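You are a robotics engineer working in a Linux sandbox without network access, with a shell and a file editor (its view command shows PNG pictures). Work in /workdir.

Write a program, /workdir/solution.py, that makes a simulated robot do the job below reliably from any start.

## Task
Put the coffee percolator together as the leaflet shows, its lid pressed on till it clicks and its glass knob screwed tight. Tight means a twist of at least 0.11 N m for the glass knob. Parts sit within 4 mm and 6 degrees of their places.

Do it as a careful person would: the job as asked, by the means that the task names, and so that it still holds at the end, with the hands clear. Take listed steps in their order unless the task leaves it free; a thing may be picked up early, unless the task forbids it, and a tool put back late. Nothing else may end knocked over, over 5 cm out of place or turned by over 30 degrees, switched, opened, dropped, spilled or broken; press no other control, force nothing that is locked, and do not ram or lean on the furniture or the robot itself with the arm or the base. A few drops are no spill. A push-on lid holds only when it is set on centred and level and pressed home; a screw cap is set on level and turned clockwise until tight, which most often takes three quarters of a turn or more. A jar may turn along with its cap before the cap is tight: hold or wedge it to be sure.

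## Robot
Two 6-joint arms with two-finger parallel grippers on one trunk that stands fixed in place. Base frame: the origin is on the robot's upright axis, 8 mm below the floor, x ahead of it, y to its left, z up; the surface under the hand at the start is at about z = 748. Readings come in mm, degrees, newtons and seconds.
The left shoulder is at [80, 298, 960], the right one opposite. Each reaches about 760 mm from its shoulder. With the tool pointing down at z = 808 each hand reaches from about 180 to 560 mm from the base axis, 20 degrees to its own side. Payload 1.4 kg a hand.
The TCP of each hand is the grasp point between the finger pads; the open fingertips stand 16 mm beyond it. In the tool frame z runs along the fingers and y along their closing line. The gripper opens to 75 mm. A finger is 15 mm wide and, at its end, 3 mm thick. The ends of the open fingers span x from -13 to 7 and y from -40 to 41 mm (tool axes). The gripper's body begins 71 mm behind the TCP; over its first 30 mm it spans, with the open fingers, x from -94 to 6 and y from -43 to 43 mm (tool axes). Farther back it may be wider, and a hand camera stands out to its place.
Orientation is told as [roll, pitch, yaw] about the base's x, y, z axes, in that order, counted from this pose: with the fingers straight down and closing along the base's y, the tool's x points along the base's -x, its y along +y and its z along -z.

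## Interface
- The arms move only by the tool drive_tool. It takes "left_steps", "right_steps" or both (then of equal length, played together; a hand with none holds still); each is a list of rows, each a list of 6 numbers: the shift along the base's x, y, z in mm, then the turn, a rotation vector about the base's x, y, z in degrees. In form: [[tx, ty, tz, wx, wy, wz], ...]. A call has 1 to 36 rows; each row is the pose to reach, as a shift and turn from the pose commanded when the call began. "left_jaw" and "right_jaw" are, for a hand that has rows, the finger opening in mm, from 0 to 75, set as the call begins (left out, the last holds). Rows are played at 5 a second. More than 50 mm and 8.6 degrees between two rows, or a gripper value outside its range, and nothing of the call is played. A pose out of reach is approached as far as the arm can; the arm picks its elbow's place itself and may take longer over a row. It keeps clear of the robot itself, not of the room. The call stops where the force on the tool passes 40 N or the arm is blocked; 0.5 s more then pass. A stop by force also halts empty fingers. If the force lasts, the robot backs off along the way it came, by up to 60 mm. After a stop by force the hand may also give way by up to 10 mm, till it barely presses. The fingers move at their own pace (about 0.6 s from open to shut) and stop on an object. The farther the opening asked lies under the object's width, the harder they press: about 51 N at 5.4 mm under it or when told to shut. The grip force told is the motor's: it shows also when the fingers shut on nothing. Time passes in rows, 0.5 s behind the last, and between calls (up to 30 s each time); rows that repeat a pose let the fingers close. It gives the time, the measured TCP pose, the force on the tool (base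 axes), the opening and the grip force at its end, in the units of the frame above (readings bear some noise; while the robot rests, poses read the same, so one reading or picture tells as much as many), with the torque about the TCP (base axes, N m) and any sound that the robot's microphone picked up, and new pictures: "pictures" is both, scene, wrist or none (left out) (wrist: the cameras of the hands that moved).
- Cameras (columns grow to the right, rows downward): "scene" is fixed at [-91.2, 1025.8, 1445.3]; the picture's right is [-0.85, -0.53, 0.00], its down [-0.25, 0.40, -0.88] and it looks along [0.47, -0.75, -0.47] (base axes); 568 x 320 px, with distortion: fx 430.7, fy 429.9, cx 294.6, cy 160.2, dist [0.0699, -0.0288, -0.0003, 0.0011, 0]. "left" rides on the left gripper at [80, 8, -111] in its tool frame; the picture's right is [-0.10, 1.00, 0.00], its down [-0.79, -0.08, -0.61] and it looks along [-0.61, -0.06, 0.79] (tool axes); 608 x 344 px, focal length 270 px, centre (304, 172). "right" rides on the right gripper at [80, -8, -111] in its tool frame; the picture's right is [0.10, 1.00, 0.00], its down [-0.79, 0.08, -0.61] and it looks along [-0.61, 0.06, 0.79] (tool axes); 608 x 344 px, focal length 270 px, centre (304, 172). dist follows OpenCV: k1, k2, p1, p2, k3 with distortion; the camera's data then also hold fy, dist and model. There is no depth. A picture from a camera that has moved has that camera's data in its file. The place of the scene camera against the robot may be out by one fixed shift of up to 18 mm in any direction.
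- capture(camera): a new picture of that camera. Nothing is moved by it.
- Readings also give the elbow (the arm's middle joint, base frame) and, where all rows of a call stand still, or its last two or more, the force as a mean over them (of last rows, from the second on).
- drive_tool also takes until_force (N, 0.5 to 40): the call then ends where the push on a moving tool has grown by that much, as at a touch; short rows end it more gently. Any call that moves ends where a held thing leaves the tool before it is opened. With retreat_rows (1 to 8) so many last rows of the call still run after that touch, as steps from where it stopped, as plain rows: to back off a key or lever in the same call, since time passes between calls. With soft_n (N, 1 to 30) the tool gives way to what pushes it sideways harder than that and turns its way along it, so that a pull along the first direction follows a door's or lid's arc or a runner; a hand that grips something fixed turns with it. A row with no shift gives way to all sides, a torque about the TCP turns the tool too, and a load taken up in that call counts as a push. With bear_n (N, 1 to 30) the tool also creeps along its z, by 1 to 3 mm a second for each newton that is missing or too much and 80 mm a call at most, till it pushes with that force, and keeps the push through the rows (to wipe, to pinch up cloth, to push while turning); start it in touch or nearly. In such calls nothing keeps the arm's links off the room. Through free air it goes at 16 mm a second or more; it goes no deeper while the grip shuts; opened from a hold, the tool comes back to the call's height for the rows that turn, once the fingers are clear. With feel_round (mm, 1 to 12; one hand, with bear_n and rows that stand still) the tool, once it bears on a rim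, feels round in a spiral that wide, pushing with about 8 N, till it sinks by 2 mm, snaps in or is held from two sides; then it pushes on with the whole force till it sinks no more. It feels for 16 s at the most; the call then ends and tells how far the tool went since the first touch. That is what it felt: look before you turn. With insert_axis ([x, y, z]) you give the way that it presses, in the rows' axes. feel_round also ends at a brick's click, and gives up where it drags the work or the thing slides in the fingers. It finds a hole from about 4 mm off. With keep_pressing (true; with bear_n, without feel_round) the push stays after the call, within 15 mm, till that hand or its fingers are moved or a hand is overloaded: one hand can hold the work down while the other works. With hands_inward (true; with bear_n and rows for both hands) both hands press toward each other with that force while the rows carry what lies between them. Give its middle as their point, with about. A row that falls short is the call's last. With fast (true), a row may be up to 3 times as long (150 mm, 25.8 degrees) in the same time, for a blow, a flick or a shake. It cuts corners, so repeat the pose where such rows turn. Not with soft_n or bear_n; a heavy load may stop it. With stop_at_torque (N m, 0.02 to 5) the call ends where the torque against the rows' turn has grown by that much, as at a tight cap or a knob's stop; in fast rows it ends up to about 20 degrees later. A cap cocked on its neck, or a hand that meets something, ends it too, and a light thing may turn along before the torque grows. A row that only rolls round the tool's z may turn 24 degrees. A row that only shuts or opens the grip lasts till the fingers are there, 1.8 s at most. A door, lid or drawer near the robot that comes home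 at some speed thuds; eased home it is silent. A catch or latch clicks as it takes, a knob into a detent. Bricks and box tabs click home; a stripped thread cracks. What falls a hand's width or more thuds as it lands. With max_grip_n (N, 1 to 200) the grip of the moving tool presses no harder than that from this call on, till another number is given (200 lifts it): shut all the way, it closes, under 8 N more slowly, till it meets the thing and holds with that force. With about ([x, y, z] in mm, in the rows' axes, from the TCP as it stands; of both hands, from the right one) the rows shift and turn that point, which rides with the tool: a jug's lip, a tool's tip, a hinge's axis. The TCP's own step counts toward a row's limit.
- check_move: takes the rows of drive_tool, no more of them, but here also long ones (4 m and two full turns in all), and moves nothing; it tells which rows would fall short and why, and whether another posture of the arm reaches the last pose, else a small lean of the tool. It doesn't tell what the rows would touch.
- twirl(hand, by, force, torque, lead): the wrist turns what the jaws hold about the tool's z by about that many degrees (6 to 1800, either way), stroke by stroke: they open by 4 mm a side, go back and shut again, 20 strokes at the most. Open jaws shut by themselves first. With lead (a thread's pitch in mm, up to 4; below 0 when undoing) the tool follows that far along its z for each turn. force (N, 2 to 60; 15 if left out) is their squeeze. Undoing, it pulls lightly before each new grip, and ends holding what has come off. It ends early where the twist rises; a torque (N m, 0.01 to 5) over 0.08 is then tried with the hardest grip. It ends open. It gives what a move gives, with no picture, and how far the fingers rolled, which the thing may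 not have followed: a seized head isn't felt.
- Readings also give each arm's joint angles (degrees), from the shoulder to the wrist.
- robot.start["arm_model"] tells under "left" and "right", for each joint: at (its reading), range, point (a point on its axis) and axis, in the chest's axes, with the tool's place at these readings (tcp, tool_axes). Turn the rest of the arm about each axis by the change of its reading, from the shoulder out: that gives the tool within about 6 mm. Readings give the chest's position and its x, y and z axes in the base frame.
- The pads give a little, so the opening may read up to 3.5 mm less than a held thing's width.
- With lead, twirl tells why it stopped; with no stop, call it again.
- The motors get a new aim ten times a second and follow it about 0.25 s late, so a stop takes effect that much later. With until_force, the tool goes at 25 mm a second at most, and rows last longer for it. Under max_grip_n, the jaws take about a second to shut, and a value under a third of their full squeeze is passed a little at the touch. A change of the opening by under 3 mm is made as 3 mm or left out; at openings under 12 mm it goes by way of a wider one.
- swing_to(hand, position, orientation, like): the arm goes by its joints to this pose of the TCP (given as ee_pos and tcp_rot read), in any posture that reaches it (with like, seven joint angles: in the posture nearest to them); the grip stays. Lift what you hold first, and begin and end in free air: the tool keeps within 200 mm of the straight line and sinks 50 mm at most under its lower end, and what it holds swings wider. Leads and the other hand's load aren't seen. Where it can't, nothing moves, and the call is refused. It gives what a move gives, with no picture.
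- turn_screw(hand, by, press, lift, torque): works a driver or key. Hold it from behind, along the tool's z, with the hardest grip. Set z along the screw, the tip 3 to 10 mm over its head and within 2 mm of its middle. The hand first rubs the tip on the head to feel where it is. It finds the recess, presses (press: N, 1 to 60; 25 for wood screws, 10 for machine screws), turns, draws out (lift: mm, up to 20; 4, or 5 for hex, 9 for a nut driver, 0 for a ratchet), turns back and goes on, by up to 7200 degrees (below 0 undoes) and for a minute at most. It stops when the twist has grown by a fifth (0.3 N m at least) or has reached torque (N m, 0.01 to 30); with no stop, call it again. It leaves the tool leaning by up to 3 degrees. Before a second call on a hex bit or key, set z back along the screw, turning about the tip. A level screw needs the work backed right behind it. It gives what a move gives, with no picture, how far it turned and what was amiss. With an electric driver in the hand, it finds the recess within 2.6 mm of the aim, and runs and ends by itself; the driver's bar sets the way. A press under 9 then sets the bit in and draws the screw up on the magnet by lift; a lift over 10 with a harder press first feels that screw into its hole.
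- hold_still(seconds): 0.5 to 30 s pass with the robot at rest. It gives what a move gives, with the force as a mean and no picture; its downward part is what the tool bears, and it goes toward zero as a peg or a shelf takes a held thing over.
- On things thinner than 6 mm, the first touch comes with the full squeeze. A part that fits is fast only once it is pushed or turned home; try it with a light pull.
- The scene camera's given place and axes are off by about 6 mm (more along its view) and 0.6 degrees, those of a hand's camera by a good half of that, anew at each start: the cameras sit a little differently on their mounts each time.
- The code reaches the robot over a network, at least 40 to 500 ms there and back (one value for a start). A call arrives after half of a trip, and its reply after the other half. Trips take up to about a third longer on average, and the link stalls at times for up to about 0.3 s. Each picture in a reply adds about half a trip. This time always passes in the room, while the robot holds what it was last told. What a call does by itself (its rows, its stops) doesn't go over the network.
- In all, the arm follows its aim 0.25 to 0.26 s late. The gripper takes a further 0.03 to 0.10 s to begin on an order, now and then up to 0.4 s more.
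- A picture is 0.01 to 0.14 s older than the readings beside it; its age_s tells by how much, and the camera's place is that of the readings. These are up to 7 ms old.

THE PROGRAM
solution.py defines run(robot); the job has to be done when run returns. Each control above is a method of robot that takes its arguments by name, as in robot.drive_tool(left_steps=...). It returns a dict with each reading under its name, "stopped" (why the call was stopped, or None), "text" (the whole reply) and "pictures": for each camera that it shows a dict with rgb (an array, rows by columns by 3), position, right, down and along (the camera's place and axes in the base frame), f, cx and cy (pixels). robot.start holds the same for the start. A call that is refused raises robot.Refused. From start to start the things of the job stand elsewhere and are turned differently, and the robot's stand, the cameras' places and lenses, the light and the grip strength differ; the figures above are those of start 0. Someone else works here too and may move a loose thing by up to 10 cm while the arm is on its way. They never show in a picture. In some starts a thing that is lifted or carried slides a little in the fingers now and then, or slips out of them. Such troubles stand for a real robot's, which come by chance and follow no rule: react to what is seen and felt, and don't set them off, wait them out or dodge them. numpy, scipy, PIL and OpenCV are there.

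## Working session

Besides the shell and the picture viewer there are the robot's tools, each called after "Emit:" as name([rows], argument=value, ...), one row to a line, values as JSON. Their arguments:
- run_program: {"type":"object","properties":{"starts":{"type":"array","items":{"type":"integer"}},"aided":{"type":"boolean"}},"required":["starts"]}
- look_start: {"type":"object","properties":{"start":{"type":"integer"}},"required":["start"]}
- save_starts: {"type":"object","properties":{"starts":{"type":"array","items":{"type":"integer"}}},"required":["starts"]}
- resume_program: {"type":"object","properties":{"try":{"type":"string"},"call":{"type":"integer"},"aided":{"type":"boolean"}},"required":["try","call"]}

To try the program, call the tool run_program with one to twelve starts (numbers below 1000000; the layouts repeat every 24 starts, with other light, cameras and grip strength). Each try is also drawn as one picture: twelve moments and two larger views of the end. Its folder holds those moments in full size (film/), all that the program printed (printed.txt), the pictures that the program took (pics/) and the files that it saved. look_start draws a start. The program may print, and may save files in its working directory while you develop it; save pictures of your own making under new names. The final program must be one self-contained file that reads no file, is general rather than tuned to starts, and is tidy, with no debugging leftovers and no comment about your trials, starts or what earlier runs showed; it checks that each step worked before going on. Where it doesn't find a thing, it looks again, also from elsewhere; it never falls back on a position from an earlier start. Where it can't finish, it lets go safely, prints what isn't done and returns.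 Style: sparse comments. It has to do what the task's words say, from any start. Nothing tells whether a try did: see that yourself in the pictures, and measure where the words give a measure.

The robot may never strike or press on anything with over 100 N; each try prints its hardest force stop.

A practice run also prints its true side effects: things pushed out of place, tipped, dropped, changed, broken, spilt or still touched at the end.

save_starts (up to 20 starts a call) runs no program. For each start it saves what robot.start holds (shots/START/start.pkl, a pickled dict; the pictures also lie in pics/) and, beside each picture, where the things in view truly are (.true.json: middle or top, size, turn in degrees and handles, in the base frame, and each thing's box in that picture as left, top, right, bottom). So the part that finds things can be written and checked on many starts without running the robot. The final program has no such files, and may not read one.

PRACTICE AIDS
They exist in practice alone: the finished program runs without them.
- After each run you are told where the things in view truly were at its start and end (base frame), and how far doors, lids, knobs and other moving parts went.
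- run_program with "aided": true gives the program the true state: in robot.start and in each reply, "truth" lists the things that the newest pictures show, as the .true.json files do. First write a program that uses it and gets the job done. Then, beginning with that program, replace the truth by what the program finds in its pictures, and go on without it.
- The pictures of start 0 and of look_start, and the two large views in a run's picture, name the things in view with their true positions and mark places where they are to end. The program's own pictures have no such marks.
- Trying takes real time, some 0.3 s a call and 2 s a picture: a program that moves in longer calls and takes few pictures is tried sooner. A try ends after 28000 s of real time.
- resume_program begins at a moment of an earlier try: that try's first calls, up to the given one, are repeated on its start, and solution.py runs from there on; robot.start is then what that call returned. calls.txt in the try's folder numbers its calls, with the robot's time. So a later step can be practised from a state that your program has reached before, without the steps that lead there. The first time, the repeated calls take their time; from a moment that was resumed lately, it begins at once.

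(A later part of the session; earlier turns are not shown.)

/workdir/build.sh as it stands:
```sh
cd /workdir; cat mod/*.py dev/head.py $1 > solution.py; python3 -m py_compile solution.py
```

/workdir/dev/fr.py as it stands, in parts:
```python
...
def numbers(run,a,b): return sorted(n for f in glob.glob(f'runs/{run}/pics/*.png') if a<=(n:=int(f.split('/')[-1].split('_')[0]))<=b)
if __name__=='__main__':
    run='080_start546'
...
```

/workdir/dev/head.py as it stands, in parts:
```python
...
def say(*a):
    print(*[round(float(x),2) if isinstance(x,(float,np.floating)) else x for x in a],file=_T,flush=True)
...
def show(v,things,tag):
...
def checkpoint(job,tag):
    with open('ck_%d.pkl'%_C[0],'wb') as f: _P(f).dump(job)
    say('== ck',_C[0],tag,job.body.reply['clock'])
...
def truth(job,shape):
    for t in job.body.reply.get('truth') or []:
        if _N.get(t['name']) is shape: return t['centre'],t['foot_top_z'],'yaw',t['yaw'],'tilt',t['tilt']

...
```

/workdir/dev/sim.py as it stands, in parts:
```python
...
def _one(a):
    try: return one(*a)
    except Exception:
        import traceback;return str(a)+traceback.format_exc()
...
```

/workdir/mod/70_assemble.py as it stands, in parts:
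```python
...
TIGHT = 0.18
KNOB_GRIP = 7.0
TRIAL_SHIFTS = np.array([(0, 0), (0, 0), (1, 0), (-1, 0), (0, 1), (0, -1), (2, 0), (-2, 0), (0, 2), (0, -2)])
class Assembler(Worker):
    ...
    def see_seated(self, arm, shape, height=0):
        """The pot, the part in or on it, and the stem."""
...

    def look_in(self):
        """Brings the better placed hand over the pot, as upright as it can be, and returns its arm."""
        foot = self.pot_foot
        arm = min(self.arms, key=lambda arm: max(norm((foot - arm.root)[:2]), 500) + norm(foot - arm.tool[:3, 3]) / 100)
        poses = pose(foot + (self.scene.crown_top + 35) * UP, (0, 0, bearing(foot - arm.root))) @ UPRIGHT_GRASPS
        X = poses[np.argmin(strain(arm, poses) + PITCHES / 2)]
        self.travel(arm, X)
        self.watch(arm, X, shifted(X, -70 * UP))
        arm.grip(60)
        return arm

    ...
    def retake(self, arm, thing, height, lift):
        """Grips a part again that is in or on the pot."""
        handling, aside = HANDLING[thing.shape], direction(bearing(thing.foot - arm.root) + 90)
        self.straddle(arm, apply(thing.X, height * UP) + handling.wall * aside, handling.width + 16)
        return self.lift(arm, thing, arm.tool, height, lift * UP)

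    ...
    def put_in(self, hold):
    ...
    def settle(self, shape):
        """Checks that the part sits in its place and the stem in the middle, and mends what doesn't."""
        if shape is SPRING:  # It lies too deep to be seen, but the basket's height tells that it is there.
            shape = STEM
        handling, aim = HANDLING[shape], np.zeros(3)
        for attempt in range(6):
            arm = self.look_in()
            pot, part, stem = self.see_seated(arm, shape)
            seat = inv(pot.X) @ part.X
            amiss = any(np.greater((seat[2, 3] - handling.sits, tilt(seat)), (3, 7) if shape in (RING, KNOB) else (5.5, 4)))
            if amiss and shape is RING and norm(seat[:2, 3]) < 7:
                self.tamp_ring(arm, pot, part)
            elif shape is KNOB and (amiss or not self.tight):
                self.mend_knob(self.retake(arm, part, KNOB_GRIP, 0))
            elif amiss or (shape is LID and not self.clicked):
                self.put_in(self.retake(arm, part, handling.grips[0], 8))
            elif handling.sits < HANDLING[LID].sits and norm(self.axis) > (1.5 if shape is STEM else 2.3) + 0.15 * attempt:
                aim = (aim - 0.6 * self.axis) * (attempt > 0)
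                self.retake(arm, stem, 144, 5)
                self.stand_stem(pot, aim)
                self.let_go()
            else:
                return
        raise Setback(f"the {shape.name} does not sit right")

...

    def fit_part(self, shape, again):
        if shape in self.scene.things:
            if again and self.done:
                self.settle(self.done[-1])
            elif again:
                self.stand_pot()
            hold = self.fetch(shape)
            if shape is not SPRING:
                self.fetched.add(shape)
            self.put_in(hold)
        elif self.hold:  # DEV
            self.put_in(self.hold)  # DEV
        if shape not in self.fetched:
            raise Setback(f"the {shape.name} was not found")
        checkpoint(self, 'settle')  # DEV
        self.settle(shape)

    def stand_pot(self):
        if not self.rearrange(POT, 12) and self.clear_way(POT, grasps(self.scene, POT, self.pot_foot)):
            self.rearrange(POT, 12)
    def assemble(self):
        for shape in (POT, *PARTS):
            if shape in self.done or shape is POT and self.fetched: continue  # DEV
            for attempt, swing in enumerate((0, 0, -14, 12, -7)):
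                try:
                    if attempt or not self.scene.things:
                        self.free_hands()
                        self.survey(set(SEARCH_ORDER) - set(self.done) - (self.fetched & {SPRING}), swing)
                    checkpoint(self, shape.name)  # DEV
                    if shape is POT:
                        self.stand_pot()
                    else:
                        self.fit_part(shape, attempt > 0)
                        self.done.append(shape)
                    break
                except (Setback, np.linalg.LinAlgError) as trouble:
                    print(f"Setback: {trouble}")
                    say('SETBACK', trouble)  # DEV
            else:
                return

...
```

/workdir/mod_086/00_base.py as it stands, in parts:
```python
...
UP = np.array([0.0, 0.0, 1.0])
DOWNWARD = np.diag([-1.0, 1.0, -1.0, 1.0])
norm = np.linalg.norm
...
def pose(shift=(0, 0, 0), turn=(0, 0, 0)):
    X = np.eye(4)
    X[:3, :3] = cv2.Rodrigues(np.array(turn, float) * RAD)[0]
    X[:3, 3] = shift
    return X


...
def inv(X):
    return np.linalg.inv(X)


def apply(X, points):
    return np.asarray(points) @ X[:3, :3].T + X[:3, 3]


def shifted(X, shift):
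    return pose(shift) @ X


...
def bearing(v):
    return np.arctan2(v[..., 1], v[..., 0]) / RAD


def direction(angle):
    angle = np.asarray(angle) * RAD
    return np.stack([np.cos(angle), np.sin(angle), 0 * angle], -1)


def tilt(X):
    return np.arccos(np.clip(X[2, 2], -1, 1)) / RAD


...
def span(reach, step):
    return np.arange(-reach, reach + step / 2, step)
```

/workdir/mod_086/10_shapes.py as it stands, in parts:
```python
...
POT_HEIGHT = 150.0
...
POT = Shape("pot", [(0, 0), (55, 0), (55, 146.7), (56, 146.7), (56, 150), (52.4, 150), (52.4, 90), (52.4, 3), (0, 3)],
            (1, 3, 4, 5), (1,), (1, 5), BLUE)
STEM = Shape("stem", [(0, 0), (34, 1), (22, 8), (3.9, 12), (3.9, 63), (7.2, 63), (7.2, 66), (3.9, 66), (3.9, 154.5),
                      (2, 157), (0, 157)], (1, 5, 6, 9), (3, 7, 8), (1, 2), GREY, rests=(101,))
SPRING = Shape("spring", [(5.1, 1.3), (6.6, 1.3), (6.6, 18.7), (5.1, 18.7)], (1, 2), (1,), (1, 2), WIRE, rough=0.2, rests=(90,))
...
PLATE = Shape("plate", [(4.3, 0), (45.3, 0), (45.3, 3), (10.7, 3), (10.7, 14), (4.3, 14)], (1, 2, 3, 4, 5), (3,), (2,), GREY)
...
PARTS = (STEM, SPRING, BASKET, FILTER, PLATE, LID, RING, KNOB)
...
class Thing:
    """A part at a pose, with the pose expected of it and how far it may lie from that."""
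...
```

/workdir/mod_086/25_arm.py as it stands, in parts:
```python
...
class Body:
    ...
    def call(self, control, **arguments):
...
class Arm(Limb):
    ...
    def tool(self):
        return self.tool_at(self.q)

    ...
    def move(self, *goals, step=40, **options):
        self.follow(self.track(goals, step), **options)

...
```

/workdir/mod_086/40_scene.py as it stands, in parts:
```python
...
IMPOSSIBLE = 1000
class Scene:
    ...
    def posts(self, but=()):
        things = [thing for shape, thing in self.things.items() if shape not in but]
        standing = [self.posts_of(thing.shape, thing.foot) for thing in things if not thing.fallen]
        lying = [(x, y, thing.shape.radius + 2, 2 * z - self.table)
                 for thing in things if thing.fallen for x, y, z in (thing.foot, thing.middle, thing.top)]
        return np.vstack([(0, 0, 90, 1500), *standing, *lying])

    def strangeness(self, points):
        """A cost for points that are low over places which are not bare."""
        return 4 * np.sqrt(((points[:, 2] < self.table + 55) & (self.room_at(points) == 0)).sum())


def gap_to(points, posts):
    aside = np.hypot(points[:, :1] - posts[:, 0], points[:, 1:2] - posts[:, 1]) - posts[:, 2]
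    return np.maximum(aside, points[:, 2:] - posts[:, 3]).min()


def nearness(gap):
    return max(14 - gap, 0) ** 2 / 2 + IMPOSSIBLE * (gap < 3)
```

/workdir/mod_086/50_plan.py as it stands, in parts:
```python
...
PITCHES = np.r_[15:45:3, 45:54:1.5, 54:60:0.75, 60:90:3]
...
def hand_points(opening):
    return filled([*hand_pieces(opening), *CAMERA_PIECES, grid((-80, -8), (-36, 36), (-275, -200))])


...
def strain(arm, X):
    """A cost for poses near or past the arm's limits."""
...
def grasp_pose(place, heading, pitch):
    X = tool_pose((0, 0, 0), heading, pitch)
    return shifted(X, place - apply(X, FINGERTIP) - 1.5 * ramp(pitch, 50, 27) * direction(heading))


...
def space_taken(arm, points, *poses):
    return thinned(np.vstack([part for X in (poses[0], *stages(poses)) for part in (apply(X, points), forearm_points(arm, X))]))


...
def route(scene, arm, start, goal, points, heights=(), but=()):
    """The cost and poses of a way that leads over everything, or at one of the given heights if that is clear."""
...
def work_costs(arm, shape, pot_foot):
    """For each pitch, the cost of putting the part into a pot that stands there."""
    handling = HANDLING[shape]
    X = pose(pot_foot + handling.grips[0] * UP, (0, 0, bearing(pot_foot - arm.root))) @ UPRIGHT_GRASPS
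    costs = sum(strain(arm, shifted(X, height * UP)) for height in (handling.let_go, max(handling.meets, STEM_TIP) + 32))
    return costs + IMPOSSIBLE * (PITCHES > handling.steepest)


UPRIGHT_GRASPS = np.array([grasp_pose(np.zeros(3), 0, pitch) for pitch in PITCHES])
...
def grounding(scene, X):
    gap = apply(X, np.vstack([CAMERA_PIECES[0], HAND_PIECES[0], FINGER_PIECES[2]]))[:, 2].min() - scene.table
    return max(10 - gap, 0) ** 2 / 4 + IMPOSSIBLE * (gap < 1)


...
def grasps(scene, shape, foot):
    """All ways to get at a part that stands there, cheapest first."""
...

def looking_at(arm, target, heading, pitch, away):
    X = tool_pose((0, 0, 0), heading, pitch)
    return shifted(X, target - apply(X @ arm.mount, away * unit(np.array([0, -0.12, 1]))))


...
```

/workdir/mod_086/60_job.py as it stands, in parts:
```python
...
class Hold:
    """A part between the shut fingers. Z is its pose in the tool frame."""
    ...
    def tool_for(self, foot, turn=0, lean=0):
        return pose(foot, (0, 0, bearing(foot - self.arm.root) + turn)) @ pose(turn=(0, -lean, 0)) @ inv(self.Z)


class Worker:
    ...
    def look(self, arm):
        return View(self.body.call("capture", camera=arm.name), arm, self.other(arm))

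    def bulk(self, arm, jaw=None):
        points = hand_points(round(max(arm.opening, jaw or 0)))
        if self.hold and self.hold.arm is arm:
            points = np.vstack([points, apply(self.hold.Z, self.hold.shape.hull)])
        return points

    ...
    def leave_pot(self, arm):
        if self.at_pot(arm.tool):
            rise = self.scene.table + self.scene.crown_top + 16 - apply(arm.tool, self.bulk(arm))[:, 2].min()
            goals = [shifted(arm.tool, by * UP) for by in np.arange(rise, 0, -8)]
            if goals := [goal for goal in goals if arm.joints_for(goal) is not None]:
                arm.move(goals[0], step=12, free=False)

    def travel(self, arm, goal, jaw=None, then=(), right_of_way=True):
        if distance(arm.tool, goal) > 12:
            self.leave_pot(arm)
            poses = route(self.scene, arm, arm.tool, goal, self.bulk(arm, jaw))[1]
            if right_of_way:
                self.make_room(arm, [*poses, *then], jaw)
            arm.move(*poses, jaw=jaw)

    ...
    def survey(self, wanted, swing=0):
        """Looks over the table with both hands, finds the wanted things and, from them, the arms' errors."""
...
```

```bash
cd /workdir && python3 - <<'E'
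from dev.ed import sub
sub('50', '''def looking_at(''', '''def rake_strokes(scene, hold, thing):
    """Costs and poses for drawing a part nearer with the rim of the held stem's foot."""
    behind = (25, 0, 4) if thing.shape is PLATE else (thing.shape.radius + 12, 0, 1)
    for aside, lean in product(span(40, 10), range(32, 60, 5)):
        out = direction(bearing(thing.foot - hold.arm.root) + aside)
        X = pose(thing.foot, bearing(out) * UP) @ pose(behind, (0, -lean, 0)) @ pose((STEM.radius, 0, 0)) @ inv(hold.Z)
        poses = [shifted(X, rise * UP - pull * out) for pull, rise in ((0, 45), (0, 0), (90, 0), (75, 30))]
        points = np.vstack([hand_points(8), apply(hold.Z, STEM.hull), apply(inv(X) @ thing.X, thing.shape.hull)])
        swept = space_taken(hold.arm, points, *poses)
        cost = 2 * strain(hold.arm, np.array(poses)).max() + grounding(scene, X) + scene.strangeness(swept)
        yield cost + nearness(gap_to(swept, scene.posts([thing.shape]))) + abs(aside) / 5 + abs(lean - 47) / 2, poses


def looking_at(''')
sub('70', '''    def look_in(self):
        """Brings the better placed hand over the pot, as upright as it can be, and returns its arm."""
        foot = self.pot_foot
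        arm = min(self.arms, key=lambda arm: max(norm((foot - arm.root)[:2]), 500) + norm(foot - arm.tool[:3, 3]) / 100)
        poses = pose(foot + (self.scene.crown_top + 35) * UP, (0, 0, bearing(foot - arm.root))) @ UPRIGHT_GRASPS
        X = poses[np.argmin(strain(arm, poses) + PITCHES / 2)]''', '''    def look_in(self, arm=None, pitch_costs=0):
        """Brings the better placed hand over the pot, as upright as it can be, and returns its arm."""
        foot = self.pot_foot
        arm = arm or min(self.arms, key=lambda arm: max(norm((foot - arm.root)[:2]), 500) + norm(foot - arm.tool[:3, 3]) / 100)
        poses = pose(foot + (self.scene.crown_top + 35) * UP, (0, 0, bearing(foot - arm.root))) @ UPRIGHT_GRASPS
        X = poses[np.argmin(strain(arm, poses) + pitch_costs + PITCHES / 2)]''')
sub('70', '''    def fit_part(self, shape, again):
''', '''    def rake_in(self, thing):
        """Borrows the stem from the pot to draw a part nearer."""
        arm = min(self.arms, key=lambda arm: norm(thing.foot - arm.root))
        self.look_in(arm, work_costs(arm, STEM, self.pot_foot))
        hold = self.retake(arm, self.see_seated(arm, STEM)[1], STEM_GRIP, 5)
        self.done, self.scene.crown_top = [], POT_HEIGHT
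        cost, poses = min(rake_strokes(self.scene, hold, thing), key=first)
        say('rake', thing.shape.name, arm.name, cost, tilt(poses[1] @ hold.Z), tilt(poses[1] @ DOWNWARD), thing.foot, truth(self, thing.shape))  # DEV
        if cost < IMPOSSIBLE:
            self.travel(arm, poses[0], then=poses)
            arm.move(*poses[1:], step=6, free=False)
        self.put_in(hold)
        self.fit_part(STEM)
        self.survey([thing.shape])

    def gather(self):
        """Rakes in what no hand reaches, while the stem is still free."""
        for shape in 2 * PARTS[1:]:
            if (thing := self.scene.things.get(shape)) and not grasps(self.scene, shape, thing.foot):
                self.rake_in(thing)

    def fit_part(self, shape, again=False):
''')
sub('70', '''                self.stand_pot()
            hold = self.fetch(shape)''', '''                self.stand_pot()
            if shape is SPRING:
                self.gather()
            hold = self.fetch(shape)''')
sub('70', '''        self.settle(shape)

    def stand_pot''', '''        self.settle(shape)
        self.done.append(shape)

    def stand_pot''')
sub('70', '''                    else:
                        self.fit_part(shape, attempt > 0)
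                        self.done.append(shape)
''', '''                    while shape not in (POT, *self.done):
                        self.fit_part(PARTS[len(self.done)], attempt > 0)
''')
sub('70','self.retake(arm, stem, 144, 5)','self.retake(arm, stem, STEM_GRIP, 5)')
sub('70','KNOB_GRIP = 7.0','STEM_GRIP, KNOB_GRIP = 144.0, 7.0')
E
cat > dev/rk.py <<'E'
from dev.lib import *
import dev.sim as S, dev.lib as L
def patched(s,seed):
    out=[]
    old=Assembler.fetch
    def fetch(job,shape):
        if shape is SPRING:
            sc=job.scene
            for sh in PARTS[1:]:
                t=sc.things.get(sh)
                if not t: continue
                g=grasps(sc,sh,t.foot)
                if g and g[0].cost>60: out.append('%s min %d n%d'%(sh.name,g[0].cost,len(g)))
                if not g:
                    arm=min(job.arms,key=lambda a:norm(t.foot-a.root))
                    job.look_in(arm,work_costs(arm,STEM,job.pot_foot))
                    stem=Thing(STEM,pose(job.pot_foot+4*UP))
                    X=grasp_pose(apply(stem.X,144*UP),bearing(stem.foot-arm.root),tilt(arm.tool@DOWNWARD));arm.move(X)
                    hold=job.hold=Hold(arm,stem,X,144);sc.crown_top=POT_HEIGHT
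                    c,P=min(rake_strokes(sc,hold,t),key=first)
                    out.append('RAKE %s %s g%d cost%d lean%d aside%d'%(sh.name,arm.name,tilt(X@DOWNWARD),c,tilt(P[1]@hold.Z),bearing(P[1][:3,3]-P[2][:3,3])-bearing(t.foot-arm.root)))
                    job.leave_pot(arm)
                    out.append('route %d'%route(sc,arm,arm.tool,P[0],job.bulk(arm))[0])
                    job.travel(arm,P[0],then=P);arm.move(*P[1:])
                    t.X=shifted(t.X,(P[2]-P[1])[:3,3]*.85)
                    above=hold.tool_for(job.pot_foot+175*UP)
                    out.append('back %d strain %d'%(route(sc,arm,arm.tool,above,job.bulk(arm))[0],strain(arm,above)))
                    job.travel(arm,above);job.hold=None;sc.crown_top=163
        return old(job,shape)
    Assembler.fetch=fetch
    r=S._one((s,seed));Assembler.fetch=old
    return r+'\n     '+' | '.join(out)
if __name__=='__main__':
    from multiprocessing import Pool
    seed=int(os.environ['SEED']) if 'SEED' in os.environ else None
    with Pool(2) as p:
        for l in p.starmap(patched,[(int(a),seed) for a in sys.argv[1:]]): print(l)
E
python3 -m dev.rk 9 515 1125 57 59 69; SEED=1 python3 -m dev.rk 9 515 1125 57 59 69;  SEED=2 python3 -m dev.rk 9 515 1125 57 59 69
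```

```text
(9, None)Traceback (most recent call last):
  File "/workdir/dev/sim.py", line 78, in _one
    try: return one(*a)
                ~~~^^^^
  File "/workdir/dev/sim.py", line 68, in one
    hold=job.fetch(shape);arm,handling=hold.arm,HANDLING[shape]
  File "/workdir/dev/rk.py", line 16, in fetch
    job.look_in(arm,work_costs(arm,STEM,job.pot_foot))
    ~~~~~~~~~~~^^^^^^^^^^^^^^^^^^^^^^^^^^^^^^^^^^^^^^^
  File "/workdir/mod/70_assemble.py", line 117, in look_in
    arm.grip(60)
    ~~~~~~~~^^^^
  File "/workdir/mod/25_arm.py", line 157, in grip
    self.play([solve_joints(self.side, self.commanded_pose())[0]] * 3, opening, max_grip_n=force)
                                       ~~~~~~~~~~~~~~~~~~~^^
  File "/workdir/mod/25_arm.py", line 74, in commanded_pose
    self.body.call("swing_to", hand=self.name, position=reply[self.name + "_ee_pos"],
    ~~~~~~~~~~~~~~^^^^^^^^^^^^^^^^^^^^^^^^^^^^^^^^^^^^^^^^^^^^^^^^^^^^^^^^^^^^^^^^^^^
                   orientation=reply[self.name + "_tcp_rot"], like=reply[self.name + "_joint angles"])
                   ^^^^^^^^^^^^^^^^^^^^^^^^^^^^^^^^^^^^^^^^^^^^^^^^^^^^^^^^^^^^^^^^^^^^^^^^^^^^^^^^^^^
  File "/workdir/mod/25_arm.py", line 21, in call
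    reply = getattr(self.robot, control)(**arguments)
            ~~~~~~~^^^^^^^^^^^^^^^^^^^^^
AttributeError: 'FakeRobot' object has no attribute 'swing_to'

     
(515, None)Traceback (most recent call last):
  File "/workdir/dev/sim.py", line 78, in _one
    try: return one(*a)
                ~~~^^^^
  File "/workdir/dev/sim.py", line 68, in one
    hold=job.fetch(shape);arm,handling=hold.arm,HANDLING[shape]
  File "/workdir/dev/rk.py", line 16, in fetch
    job.look_in(arm,work_costs(arm,STEM,job.pot_foot))
    ~~~~~~~~~~~^^^^^^^^^^^^^^^^^^^^^^^^^^^^^^^^^^^^^^^
  File "/workdir/mod/70_assemble.py", line 117, in look_in
    arm.grip(60)
    ~~~~~~~~^^^^
  File "/workdir/mod/25_arm.py", line 157, in grip
    self.play([solve_joints(self.side, self.commanded_pose())[0]] * 3, opening, max_grip_n=force)
                                       ~~~~~~~~~~~~~~~~~~~^^
  File "/workdir/mod/25_arm.py", line 74, in commanded_pose
    self.body.call("swing_to", hand=self.name, position=reply[self.name + "_ee_pos"],
    ~~~~~~~~~~~~~~^^^^^^^^^^^^^^^^^^^^^^^^^^^^^^^^^^^^^^^^^^^^^^^^^^^^^^^^^^^^^^^^^^^
                   orientation=reply[self.name + "_tcp_rot"], like=reply[self.name + "_joint angles"])
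                   ^^^^^^^^^^^^^^^^^^^^^^^^^^^^^^^^^^^^^^^^^^^^^^^^^^^^^^^^^^^^^^^^^^^^^^^^^^^^^^^^^^^
  File "/workdir/mod/25_arm.py", line 21, in call
    reply = getattr(self.robot, control)(**arguments)
            ~~~~~~~^^^^^^^^^^^^^^^^^^^^^
AttributeError: 'FakeRobot' object has no attribute 'swing_to'

     
(1125, None)Traceback (most recent call last):
  File "/workdir/dev/sim.py", line 78, in _one
    try: return one(*a)
                ~~~^^^^
  File "/workdir/dev/sim.py", line 68, in one
    hold=job.fetch(shape);arm,handling=hold.arm,HANDLING[shape]
  File "/workdir/dev/rk.py", line 16, in fetch
    job.look_in(arm,work_costs(arm,STEM,job.pot_foot))
    ~~~~~~~~~~~^^^^^^^^^^^^^^^^^^^^^^^^^^^^^^^^^^^^^^^
  File "/workdir/mod/70_assemble.py", line 117, in look_in
    arm.grip(60)
    ~~~~~~~~^^^^
  File "/workdir/mod/25_arm.py", line 157, in grip
    self.play([solve_joints(self.side, self.commanded_pose())[0]] * 3, opening, max_grip_n=force)
                                       ~~~~~~~~~~~~~~~~~~~^^
  File "/workdir/mod/25_arm.py", line 74, in commanded_pose
    self.body.call("swing_to", hand=self.name, position=reply[self.name + "_ee_pos"],
    ~~~~~~~~~~~~~~^^^^^^^^^^^^^^^^^^^^^^^^^^^^^^^^^^^^^^^^^^^^^^^^^^^^^^^^^^^^^^^^^^^
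                   orientation=reply[self.name + "_tcp_rot"], like=reply[self.name + "_joint angles"])
                   ^^^^^^^^^^^^^^^^^^^^^^^^^^^^^^^^^^^^^^^^^^^^^^^^^^^^^^^^^^^^^^^^^^^^^^^^^^^^^^^^^^^
  File "/workdir/mod/25_arm.py", line 21, in call
    reply = getattr(self.robot, control)(**arguments)
            ~~~~~~~^^^^^^^^^^^^^^^^^^^^^
AttributeError: 'FakeRobot' object has no attribute 'swing_to'

     
57 pot:r39>380,80 spr:r57>520,-100 pot[388, 496] eye 369/0.22  16s
     
59 pot:r45>570,-130 bas:l24>430,10 spr:l56>540,130 pot[537, 667] eye 319/0.03  20s
     
69 pot:r39>420,30 spr:l54>490,-130 sea:r48>490,-150 pot[450, 488] eye 369/0.13  22s
     
(9, 1)Traceback (most recent call last):
  File "/workdir/dev/sim.py", line 78, in _one
    try: return one(*a)
                ~~~^^^^
  File "/workdir/dev/sim.py", line 68, in one
    hold=job.fetch(shape);arm,handling=hold.arm,HANDLING[shape]
  File "/workdir/dev/rk.py", line 16, in fetch
    job.look_in(arm,work_costs(arm,STEM,job.pot_foot))
    ~~~~~~~~~~~^^^^^^^^^^^^^^^^^^^^^^^^^^^^^^^^^^^^^^^
  File "/workdir/mod/70_assemble.py", line 117, in look_in
    arm.grip(60)
    ~~~~~~~~^^^^
  File "/workdir/mod/25_arm.py", line 157, in grip
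    self.play([solve_joints(self.side, self.commanded_pose())[0]] * 3, opening, max_grip_n=force)
                                       ~~~~~~~~~~~~~~~~~~~^^
  File "/workdir/mod/25_arm.py", line 74, in commanded_pose
    self.body.call("swing_to", hand=self.name, position=reply[self.name + "_ee_pos"],
    ~~~~~~~~~~~~~~^^^^^^^^^^^^^^^^^^^^^^^^^^^^^^^^^^^^^^^^^^^^^^^^^^^^^^^^^^^^^^^^^^^
                   orientation=reply[self.name + "_tcp_rot"], like=reply[self.name + "_joint angles"])
                   ^^^^^^^^^^^^^^^^^^^^^^^^^^^^^^^^^^^^^^^^^^^^^^^^^^^^^^^^^^^^^^^^^^^^^^^^^^^^^^^^^^^
  File "/workdir/mod/25_arm.py", line 21, in call
    reply = getattr(self.robot, control)(**arguments)
            ~~~~~~~^^^^^^^^^^^^^^^^^^^^^
AttributeError: 'FakeRobot' object has no attribute 'swing_to'

     
(515, 1)Traceback (most recent call last):
  File "/workdir/dev/sim.py", line 78, in _one
    try: return one(*a)
                ~~~^^^^
  File "/workdir/dev/sim.py", line 68, in one
    hold=job.fetch(shape);arm,handling=hold.arm,HANDLING[shape]
  File "/workdir/dev/rk.py", line 16, in fetch
    job.look_in(arm,work_costs(arm,STEM,job.pot_foot))
    ~~~~~~~~~~~^^^^^^^^^^^^^^^^^^^^^^^^^^^^^^^^^^^^^^^
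  File "/workdir/mod/70_assemble.py", line 117, in look_in
    arm.grip(60)
    ~~~~~~~~^^^^
  File "/workdir/mod/25_arm.py", line 157, in grip
    self.play([solve_joints(self.side, self.commanded_pose())[0]] * 3, opening, max_grip_n=force)
                                       ~~~~~~~~~~~~~~~~~~~^^
  File "/workdir/mod/25_arm.py", line 74, in commanded_pose
    self.body.call("swing_to", hand=self.name, position=reply[self.name + "_ee_pos"],
    ~~~~~~~~~~~~~~^^^^^^^^^^^^^^^^^^^^^^^^^^^^^^^^^^^^^^^^^^^^^^^^^^^^^^^^^^^^^^^^^^^
                   orientation=reply[self.name + "_tcp_rot"], like=reply[self.name + "_joint angles"])
                   ^^^^^^^^^^^^^^^^^^^^^^^^^^^^^^^^^^^^^^^^^^^^^^^^^^^^^^^^^^^^^^^^^^^^^^^^^^^^^^^^^^^
  File "/workdir/mod/25_arm.py", line 21, in call
    reply = getattr(self.robot, control)(**arguments)
            ~~~~~~~^^^^^^^^^^^^^^^^^^^^^
AttributeError: 'FakeRobot' object has no attribute 'swing_to'

     
(1125, 1)Traceback (most recent call last):
  File "/workdir/dev/sim.py", line 78, in _one
    try: return one(*a)
                ~~~^^^^
  File "/workdir/dev/sim.py", line 68, in one
    hold=job.fetch(shape);arm,handling=hold.arm,HANDLING[shape]
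  File "/workdir/dev/rk.py", line 16, in fetch
    job.look_in(arm,work_costs(arm,STEM,job.pot_foot))
    ~~~~~~~~~~~^^^^^^^^^^^^^^^^^^^^^^^^^^^^^^^^^^^^^^^
  File "/workdir/mod/70_assemble.py", line 117, in look_in
    arm.grip(60)
    ~~~~~~~~^^^^
  File "/workdir/mod/25_arm.py", line 157, in grip
    self.play([solve_joints(self.side, self.commanded_pose())[0]] * 3, opening, max_grip_n=force)
                                       ~~~~~~~~~~~~~~~~~~~^^
  File "/workdir/mod/25_arm.py", line 74, in commanded_pose
    self.body.call("swing_to", hand=self.name, position=reply[self.name + "_ee_pos"],
    ~~~~~~~~~~~~~~^^^^^^^^^^^^^^^^^^^^^^^^^^^^^^^^^^^^^^^^^^^^^^^^^^^^^^^^^^^^^^^^^^^
                   orientation=reply[self.name + "_tcp_rot"], like=reply[self.name + "_joint angles"])
                   ^^^^^^^^^^^^^^^^^^^^^^^^^^^^^^^^^^^^^^^^^^^^^^^^^^^^^^^^^^^^^^^^^^^^^^^^^^^^^^^^^^^
  File "/workdir/mod/25_arm.py", line 21, in call
    reply = getattr(self.robot, control)(**arguments)
            ~~~~~~~^^^^^^^^^^^^^^^^^^^^^
AttributeError: 'FakeRobot' object has no attribute 'swing_to'

     
57 pot:r39>380,80 spr:r56>520,-100 pot[388, 496] eye 370/0.22  16s
     
59 pot:r46>570,-130 bas:l24>430,10 spr:l55>540,130 pot[537, 667] eye 320/0.03  21s
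     
69 pot:r39>420,30 spr:l54>490,-130 sea:r46>490,-150 pot[450, 488] eye 370/0.13  23s
     
(9, 2)Traceback (most recent call last):
  File "/workdir/dev/sim.py", line 78, in _one
    try: return one(*a)
                ~~~^^^^
  File "/workdir/dev/sim.py", line 68, in one
    hold=job.fetch(shape);arm,handling=hold.arm,HANDLING[shape]
  File "/workdir/dev/rk.py", line 16, in fetch
    job.look_in(arm,work_costs(arm,STEM,job.pot_foot))
    ~~~~~~~~~~~^^^^^^^^^^^^^^^^^^^^^^^^^^^^^^^^^^^^^^^
  File "/workdir/mod/70_assemble.py", line 117, in look_in
    arm.grip(60)
    ~~~~~~~~^^^^
  File "/workdir/mod/25_arm.py", line 157, in grip
    self.play([solve_joints(self.side, self.commanded_pose())[0]] * 3, opening, max_grip_n=force)
                                       ~~~~~~~~~~~~~~~~~~~^^
  File "/workdir/mod/25_arm.py", line 74, in commanded_pose
    self.body.call("swing_to", hand=self.name, position=reply[self.name + "_ee_pos"],
    ~~~~~~~~~~~~~~^^^^^^^^^^^^^^^^^^^^^^^^^^^^^^^^^^^^^^^^^^^^^^^^^^^^^^^^^^^^^^^^^^^
                   orientation=reply[self.name + "_tcp_rot"], like=reply[self.name + "_joint angles"])
                   ^^^^^^^^^^^^^^^^^^^^^^^^^^^^^^^^^^^^^^^^^^^^^^^^^^^^^^^^^^^^^^^^^^^^^^^^^^^^^^^^^^^
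  File "/workdir/mod/25_arm.py", line 21, in call
    reply = getattr(self.robot, control)(**arguments)
            ~~~~~~~^^^^^^^^^^^^^^^^^^^^^
AttributeError: 'FakeRobot' object has no attribute 'swing_to'

     
(515, 2)Traceback (most recent call last):
  File "/workdir/dev/sim.py", line 78, in _one
    try: return one(*a)
                ~~~^^^^
  File "/workdir/dev/sim.py", line 68, in one
    hold=job.fetch(shape);arm,handling=hold.arm,HANDLING[shape]
  File "/workdir/dev/rk.py", line 16, in fetch
    job.look_in(arm,work_costs(arm,STEM,job.pot_foot))
    ~~~~~~~~~~~^^^^^^^^^^^^^^^^^^^^^^^^^^^^^^^^^^^^^^^
  File "/workdir/mod/70_assemble.py", line 117, in look_in
    arm.grip(60)
    ~~~~~~~~^^^^
  File "/workdir/mod/25_arm.py", line 157, in grip
    self.play([solve_joints(self.side, self.commanded_pose())[0]] * 3, opening, max_grip_n=force)
                                       ~~~~~~~~~~~~~~~~~~~^^
  File "/workdir/mod/25_arm.py", line 74, in commanded_pose
    self.body.call("swing_to", hand=self.name, position=reply[self.name + "_ee_pos"],
    ~~~~~~~~~~~~~~^^^^^^^^^^^^^^^^^^^^^^^^^^^^^^^^^^^^^^^^^^^^^^^^^^^^^^^^^^^^^^^^^^^
                   orientation=reply[self.name + "_tcp_rot"], like=reply[self.name + "_joint angles"])
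                   ^^^^^^^^^^^^^^^^^^^^^^^^^^^^^^^^^^^^^^^^^^^^^^^^^^^^^^^^^^^^^^^^^^^^^^^^^^^^^^^^^^^
  File "/workdir/mod/25_arm.py", line 21, in call
    reply = getattr(self.robot, control)(**arguments)
            ~~~~~~~^^^^^^^^^^^^^^^^^^^^^
AttributeError: 'FakeRobot' object has no attribute 'swing_to'

     
(1125, 2)Traceback (most recent call last):
  File "/workdir/dev/sim.py", line 78, in _one
    try: return one(*a)
                ~~~^^^^
  File "/workdir/dev/sim.py", line 68, in one
    hold=job.fetch(shape);arm,handling=hold.arm,HANDLING[shape]
  File "/workdir/dev/rk.py", line 16, in fetch
    job.look_in(arm,work_costs(arm,STEM,job.pot_foot))
    ~~~~~~~~~~~^^^^^^^^^^^^^^^^^^^^^^^^^^^^^^^^^^^^^^^
  File "/workdir/mod/70_assemble.py", line 117, in look_in
    arm.grip(60)
    ~~~~~~~~^^^^
  File "/workdir/mod/25_arm.py", line 157, in grip
    self.play([solve_joints(self.side, self.commanded_pose())[0]] * 3, opening, max_grip_n=force)
                                       ~~~~~~~~~~~~~~~~~~~^^
  File "/workdir/mod/25_arm.py", line 74, in commanded_pose
    self.body.call("swing_to", hand=self.name, position=reply[self.name + "_ee_pos"],
    ~~~~~~~~~~~~~~^^^^^^^^^^^^^^^^^^^^^^^^^^^^^^^^^^^^^^^^^^^^^^^^^^^^^^^^^^^^^^^^^^^
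                   orientation=reply[self.name + "_tcp_rot"], like=reply[self.name + "_joint angles"])
                   ^^^^^^^^^^^^^^^^^^^^^^^^^^^^^^^^^^^^^^^^^^^^^^^^^^^^^^^^^^^^^^^^^^^^^^^^^^^^^^^^^^^
  File "/workdir/mod/25_arm.py", line 21, in call
    reply = getattr(self.robot, control)(**arguments)
            ~~~~~~~^^^^^^^^^^^^^^^^^^^^^
AttributeError: 'FakeRobot' object has no attribute 'swing_to'

     
57 pot:r39>380,80 spr:r56>520,-100 pot[388, 496] eye 370/0.22  17s
     
59 pot:r45>570,-90 bas:l24>460,50 spr:l55>370,20 pot[551, 642] eye 370/0.21 ['2 j0 f10 g-1 z9'] 22s
     
69 pot:r39>420,30 spr:l54>490,-130 sea:r46>490,-150 pot[450, 488] eye 370/0.13  24s
     
```

```bash
cd /workdir && sed -i 's/^def patched(s,seed):/Arm.grip=lambda*a:0\ndef patched(s,seed):/; s/g\[0\].cost>60/g[0].cost>30/' dev/rk.py && (python3 -m dev.rk 9 515 1125 57; SEED=1 python3 -m dev.rk 9 515 1125 59;  SEED=2 python3 -m dev.rk 9 515 1125 69) 2>&1 | cut -c1-260 | tail -30
```

```text
9 pot:l49>350,270 spr:l52>530,360 pla:l59R58HOOK pla:l52>540,270 lid:r59>490,210 kno:r32>470,110 pot[291, 639] eye 369/0.05 ['2 j0 f29 g-5 z4'] 33s
     RAKE plate left g21 cost6 lean57 aside0 | route 10 | back 10 strain 0 | lid min 59 n33
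515 pot:l50>600,120 sea:r29>420,90 pla:r62R60HOOK pla:r52>440,190 pot[569, 684] eye 319/0.01 ['2 j0 f30 g-3 z1'] 21s
     RAKE spring left g51 cost25 lean31 aside-29 | route 8 | back 6 strain 0 | plate min 136 n66
1125 pot:l39>450,80 sea:r56R54HOOK sea:r49>520,-130 pot[447, 544] eye 369/0.29 ['2 j0 f30 g-3 z1'] 16s
     RAKE spring left g33 cost4 lean42 aside-9 | route 8 | back 8 strain 0 | seal ring min 122 n92
57 pot:r39>380,80 spr:r57>520,-100 pot[388, 496] eye 369/0.22  15s
     spring min 57 n2
9 pot:l49>350,270 spr:l50>530,360 pla:l59R58HOOK pla:l52>540,270 lid:r59>490,210 kno:l49>570,220 pot[291, 639] eye 370/0.05 ['2 j0 f30 g-5 z4'] 34s
     RAKE plate left g17 cost5 lean56 aside0 | route 24 | back 20 strain 0 | lid min 69 n13
515 pot:l54>600,120 sea:r29>450,130 pla:r62R60HOOK pla:r52>450,240 pot[569, 684] eye 319/0.01 ['2 j0 f30 g-3 z1'] 21s
     RAKE spring left g53 cost30 lean32 aside-29 | route 8 | back 6 strain 0 | plate min 132 n76
1125 pot:l39>450,80 sea:r58R56HOOK sea:r50>520,-130 pot[447, 544] eye 369/0.29 ['2 j0 f30 g-3 z1'] 17s
     RAKE spring left g30 cost4 lean42 aside-9 | route 6 | back 6 strain 0 | seal ring min 125 n77
59 pot:r46>570,-130 bas:l24>430,10 spr:l55>540,130 pot[537, 667] eye 320/0.03  21s
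     spring min 39 n17
9 pot:l50>350,270 spr:l52>530,360 pla:l59R58HOOK pla:l52>540,270 lid:r59>490,210 kno:l50>570,220 pot[291, 639] eye 369/0.05 ['2 j0 f29 g-5 z4'] 34s
     RAKE plate left g21 cost5 lean57 aside0 | route 11 | back 10 strain 0 | lid min 74 n5
515 pot:l50>600,120 sea:r29>420,90 pla:r62R60HOOK pla:r52>440,190 pot[569, 684] eye 320/0.01 ['2 j0 f30 g-3 z1'] 22s
     RAKE spring left g51 cost25 lean31 aside-29 | route 9 | back 6 strain 0 | plate min 133 n76
1125 pot:l39>450,80 sea:r56R54HOOK sea:r49>520,-130 pot[447, 544] eye 370/0.29 ['2 j0 f30 g-3 z1'] 16s
     RAKE spring left g33 cost4 lean42 aside-10 | route 6 | back 6 strain 0 | seal ring min 119 n104
69 pot:r39>420,30 spr:l54>490,-130 sea:r46>490,-150 pot[450, 488] eye 370/0.13  23s
     
```

```bash
cd /workdir && python3 - <<'E'
from dev.ed import sub
sub('70','''            arm.move(*poses[1:], step=6, free=False)
        self.put_in(hold)''','''            checkpoint(self, 'rake'); self.body.call("capture", camera="scene"); show(self.look(arm), [Thing(STEM, arm.tool @ hold.Z), thing], 'rake')  # DEV
            arm.move(*poses[1:], step=6, free=False)
            self.body.call("capture", camera="scene"); say(truth(self, thing.shape)); show(self.look(arm), [Thing(STEM, arm.tool @ hold.Z), thing], 'raked')  # DEV
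        self.put_in(hold)''')
E
cat dev/head.py | head -70; rm -f resume.txt; sh build.sh
```

```text
import pickle as _pk
_F=open('log.pkl','wb');_T=open('log.txt','w')
np.set_printoptions(precision=2,suppress=True,linewidth=200)
def log(*a):
    _pk.dump(a,_F);_F.flush()
def say(*a):
    print(*[round(float(x),2) if isinstance(x,(float,np.floating)) else x for x in a],file=_T,flush=True)
_N={'percolator pot':POT,'pump stem':STEM,'stem spring':SPRING,'coffee basket':BASKET,'mesh filter':FILTER,'spreader plate':PLATE,'percolator lid':LID,'seal ring':RING,'glass knob':KNOB}
def true_rel(job,shape):
    T={_N[t['name']]:t for t in job.body.reply.get('truth') or [] if t['name'] in _N}
    if POT not in T or shape not in T: return ''
    f=lambda t:np.r_[t['centre'][:2],t['foot_top_z'][0]]
    return 'T%s t%s'%((f(T[shape])-f(T[POT])+13.3*direction(T[POT]['yaw'])).round(1),T[shape]['tilt'])
_K=[0]
def show(v,things,tag):
    import os
    os.makedirs('my',exist_ok=True);scale=2
    im=cv2.resize((255*(v.rgb/255)**.8).astype('u1'),None,fx=scale,fy=scale,interpolation=cv2.INTER_CUBIC)
    for t in things:
        Z=inv(v.X)@t.X;eye=inv(Z)[:3,3];P,_=t.shape.edges(eye,4*norm(eye)/v.f);x=apply(Z,P);uv=v.project(x);ok=v.clear[v.index(uv)]&(x[:,2]>20)
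        for o in things:
            if o is not t: I=inv(o.X)@t.X;ok&=~o.shape.hides(apply(I,P),apply(I,eye))
        for q in (uv[ok]+.5)*scale-.5: cv2.circle(im,tuple(np.round(q*4).astype(int)),2,(0,255,0),-1,cv2.LINE_AA,2)
    _K[0]+=1;cv2.imwrite('my/%03d_%s_%s.jpg'%(_K[0],tag,v.arm.name[0]),im[::-1,::-1,::-1])
    print('#%d'%_K[0],end='',file=_T)
_C=[0]
def called(control,r):
    _C[0]+=1
    t=r['text']
    if r.get('stopped'): say('  !stopped',_C[0],r['stopped'])
    for line in t.split('\n'):
        if any(w in line.lower() for w in ('sound','click','thud','crack','heard','approached')): say('  !',_C[0],line[:300])
class _P(_pk.Pickler):
    def persistent_id(s,o):
        if isinstance(o,Body): return 'BODY'
        if isinstance(o,Shape) or isinstance(o,type):
            for k,v in globals().items():
                if v is o and k.isidentifier() and k!='Rotation': return k
def checkpoint(job,tag):
    with open('ck_%d.pkl'%_C[0],'wb') as f: _P(f).dump(job)
    say('== ck',_C[0],tag,job.body.reply['clock'])
def restore(robot,path):
    body=Body(robot)
    class U(_pk.Unpickler):
        def persistent_load(s,k): return body if k=='BODY' else globals()[k]
    _C[0]=int(path.split('_')[-1][:-4])
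    return U(open(path,'rb')).load()
def truth(job,shape):
    for t in job.body.reply.get('truth') or []:
        if _N.get(t['name']) is shape: return t['centre'],t['foot_top_z'],'yaw',t['yaw'],'tilt',t['tilt']

def qs(found): return [(round(float(s.quality),2),s.count) for s in found]
def report(job,tag,views,pot,part,found):
    for v in views: show(v,[pot,part],tag)
    rel=inv(pot.X)@part.X
    say(' '+tag,part.shape.name[:4],rel[:3,3].round(1),'t%.1f'%tilt(rel),qs(found),true_rel(job,part.shape),true_rel(job,STEM) if tag=='held' and part.shape in(SPRING,BASKET,FILTER,PLATE) else '')
def finish(job):
    say('END',[s.name for s in job.done],job.body.reply['clock'],_C[0])
_A=Assembler
def _make(robot):
    import os
    if robot.start['clock']>0:
        job=restore(robot,open('/workdir/resume.txt').read().strip())
        job.body.call('hold_still',seconds=.5);job.fetched=set(job.fetched);job.missed=getattr(job,'missed',[])
        return job
    return _A(robot)
_run=run
def run(robot):
    global Assembler
    Assembler=_make
```

Emit:
run_program(starts=[9,515,1125], aided=true)

```text
start 9: the program ran to its end; ended at 671 s after 362 calls; force stops 0; side effects: none; picture: runs/087_start9/film.png
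truly, at the start (base frame, mm): percolator pot middle [718.0, 206.0, 817.0], turned -111.0 degrees; pump stem middle [510.0, 266.0, 820.0], turned 25.0 degrees; stem spring middle [734.0, 386.0, 752.0], turned 138.0 degrees; coffee basket middle [552.0, 8.0, 762.0], turned -61.0 degrees; mesh filter middle [430.0, 171.0, 758.0], turned -42.0 degrees; spreader plate middle [851.0, 104.0, 749.0], turned 129.0 degrees; seal ring middle [563.0, 138.0, 746.0], turned 46.0 degrees; percolator lid middle [751.0, -116.0, 761.0], turned -149.0 degrees; glass knob middle [627.0, -55.0, 757.0], turned -63.0 degrees; cover thumb nut middle [287.0, 350.0, 748.0], turned -47.0 degrees; panel cover middle [452.0, 430.0, 773.0], turned 43.0 degrees; fuse panel middle [298.0, 587.0, 793.0], turned -47.0 degrees
truly, at the end (base frame, mm): percolator pot middle [326.0, 273.0, 817.0], turned -178.0 degrees; pump stem middle [337.0, 273.0, 824.0], turned 22.0 degrees; coffee basket middle [337.0, 273.0, 852.0], turned -32.0 degrees; mesh filter middle [336.0, 273.0, 851.0], turned -53.0 degrees; spreader plate middle [851.0, 104.0, 749.0], turned 129.0 degrees; seal ring middle [563.0, 138.0, 746.0], turned 46.0 degrees; percolator lid middle [751.0, -116.0, 761.0], turned -149.0 degrees; glass knob middle [627.0, -55.0, 757.0], turned -63.0 degrees; panel cover middle [452.0, 431.0, 773.0], turned 43.0 degrees; fuse panel middle [298.0, 587.0, 793.0], turned -47.0 degrees
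Setback: the plate was not found
Setback: the plate is out of reach
Setback: the plate is out of reach
Setback: the plate is out of reach
Setback: the plate is out of reach
Not fitted: plate, lid, seal ring, knob

start 515: the program ran to its end; ended at 1333 s after 903 calls; force stops 1, the hardest at 40 N; side effects: none; picture: runs/087_start515/film.png
truly, at the start (base frame, mm): percolator pot middle [686.0, 99.0, 823.0], turned 171.0 degrees; pump stem middle [496.0, 118.0, 827.0], turned 65.0 degrees; stem spring middle [796.0, 273.0, 758.0], turned 68.0 degrees; coffee basket middle [626.0, 249.0, 768.0], turned -108.0 degrees; mesh filter middle [472.0, 308.0, 765.0], turned 27.0 degrees; spreader plate middle [761.0, -61.0, 755.0], turned 127.0 degrees; seal ring middle [616.0, -89.0, 752.0], turned -107.0 degrees; percolator lid middle [470.0, -79.0, 767.0], turned 88.0 degrees; glass knob middle [483.0, 29.0, 764.0], turned 77.0 degrees; rubber grommet middle [523.0, -423.0, 755.0], turned -88.0 degrees; rubber grommet middle [524.0, -475.0, 755.0], turned -88.0 degrees; burner thumb nut middle [526.0, -532.0, 754.0], turned -88.0 degrees; large burner cap middle [607.0, -409.0, 752.0], turned -88.0 degrees; large flame ring middle [605.0, -498.0, 753.0], turned -88.0 degrees; large burner head middle [608.0, -586.0, 759.0], turned -88.0 degrees
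truly, at the end (base frame, mm): percolator pot middle [586.0, 106.0, 823.0], turned 121.0 degrees; seal ring middle [592.0, 95.0, 914.0], turned -67.0 degrees; percolator lid middle [592.0, 95.0, 909.0], turned 89.0 degrees; glass knob middle [592.0, 95.0, 934.0], turned 90.0 degrees; rubber grommet middle [523.0, -423.0, 755.0], turned -88.0 degrees; rubber grommet middle [524.0, -475.0, 755.0], turned -88.0 degrees; large burner cap middle [607.0, -409.0, 752.0], turned -88.0 degrees; large flame ring middle [605.0, -498.0, 753.0], turned -88.0 degrees; panel cover middle [644.0, 445.0, 780.0], turned 2.0 degrees
Setback: stopped in row 2 (left hand): the force on the tool passed its limit at 40 N (the readings are from after the stop); the commanded pose is now the measured one
Setback: the spring is not where it was
The percolator is assembled.

start 1125: the program ran to its end; ended at 1097 s after 583 calls; force stops 0; side effects: none; picture: runs/087_start1125/film.png
truly, at the start (base frame, mm): percolator pot middle [587.0, 7.0, 825.0], turned -89.0 degrees; pump stem middle [708.0, 199.0, 828.0], turned -46.0 degrees; stem spring middle [745.0, 57.0, 760.0], turned 110.0 degrees; coffee basket middle [590.0, 236.0, 770.0], turned 77.0 degrees; mesh filter middle [432.0, 228.0, 766.0], turned 164.0 degrees; spreader plate middle [634.0, -183.0, 757.0], turned 2.0 degrees; seal ring middle [750.0, -72.0, 754.0], turned -27.0 degrees; percolator lid middle [472.0, -206.0, 769.0], turned 165.0 degrees; glass knob middle [444.0, -54.0, 765.0], turned -79.0 degrees; rubber grommet middle [468.0, -489.0, 756.0], turned -93.0 degrees; rubber grommet middle [466.0, -541.0, 756.0], turned -93.0 degrees; burner thumb nut middle [463.0, -598.0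, 756.0], turned -93.0 degrees; large burner cap middle [554.0, -482.0, 754.0], turned -93.0 degrees; large flame ring middle [544.0, -571.0, 754.0], turned -93.0 degrees; cover thumb nut middle [485.0, 429.0, 756.0], turned -93.0 degrees; large burner head middle [540.0, -659.0, 761.0], turned -93.0 degrees
truly, at the end (base frame, mm): percolator pot middle [440.0, 80.0, 825.0], turned -41.0 degrees; spreader plate middle [429.0, 89.0, 887.0], turned 21.0 degrees; seal ring middle [431.0, 89.0, 916.0], turned 21.0 degrees; percolator lid middle [431.0, 88.0, 911.0], turned -171.0 degrees; glass knob middle [431.0, 88.0, 935.0], turned -80.0 degrees; rubber grommet middle [468.0, -489.0, 756.0], turned -93.0 degrees; rubber grommet middle [466.0, -541.0, 756.0], turned -93.0 degrees; large burner cap middle [554.0, -482.0, 754.0], turned -93.0 degrees; burner thumb nut middle [463.0, -598.0, 756.0], turned -93.0 degrees; large flame ring middle [544.0, -571.0, 754.0], turned -93.0 degrees; panel cover middle [657.0, 366.0, 781.0], turned -3.0 degrees
Setback: the plate is not where it was
The percolator is assembled.
```

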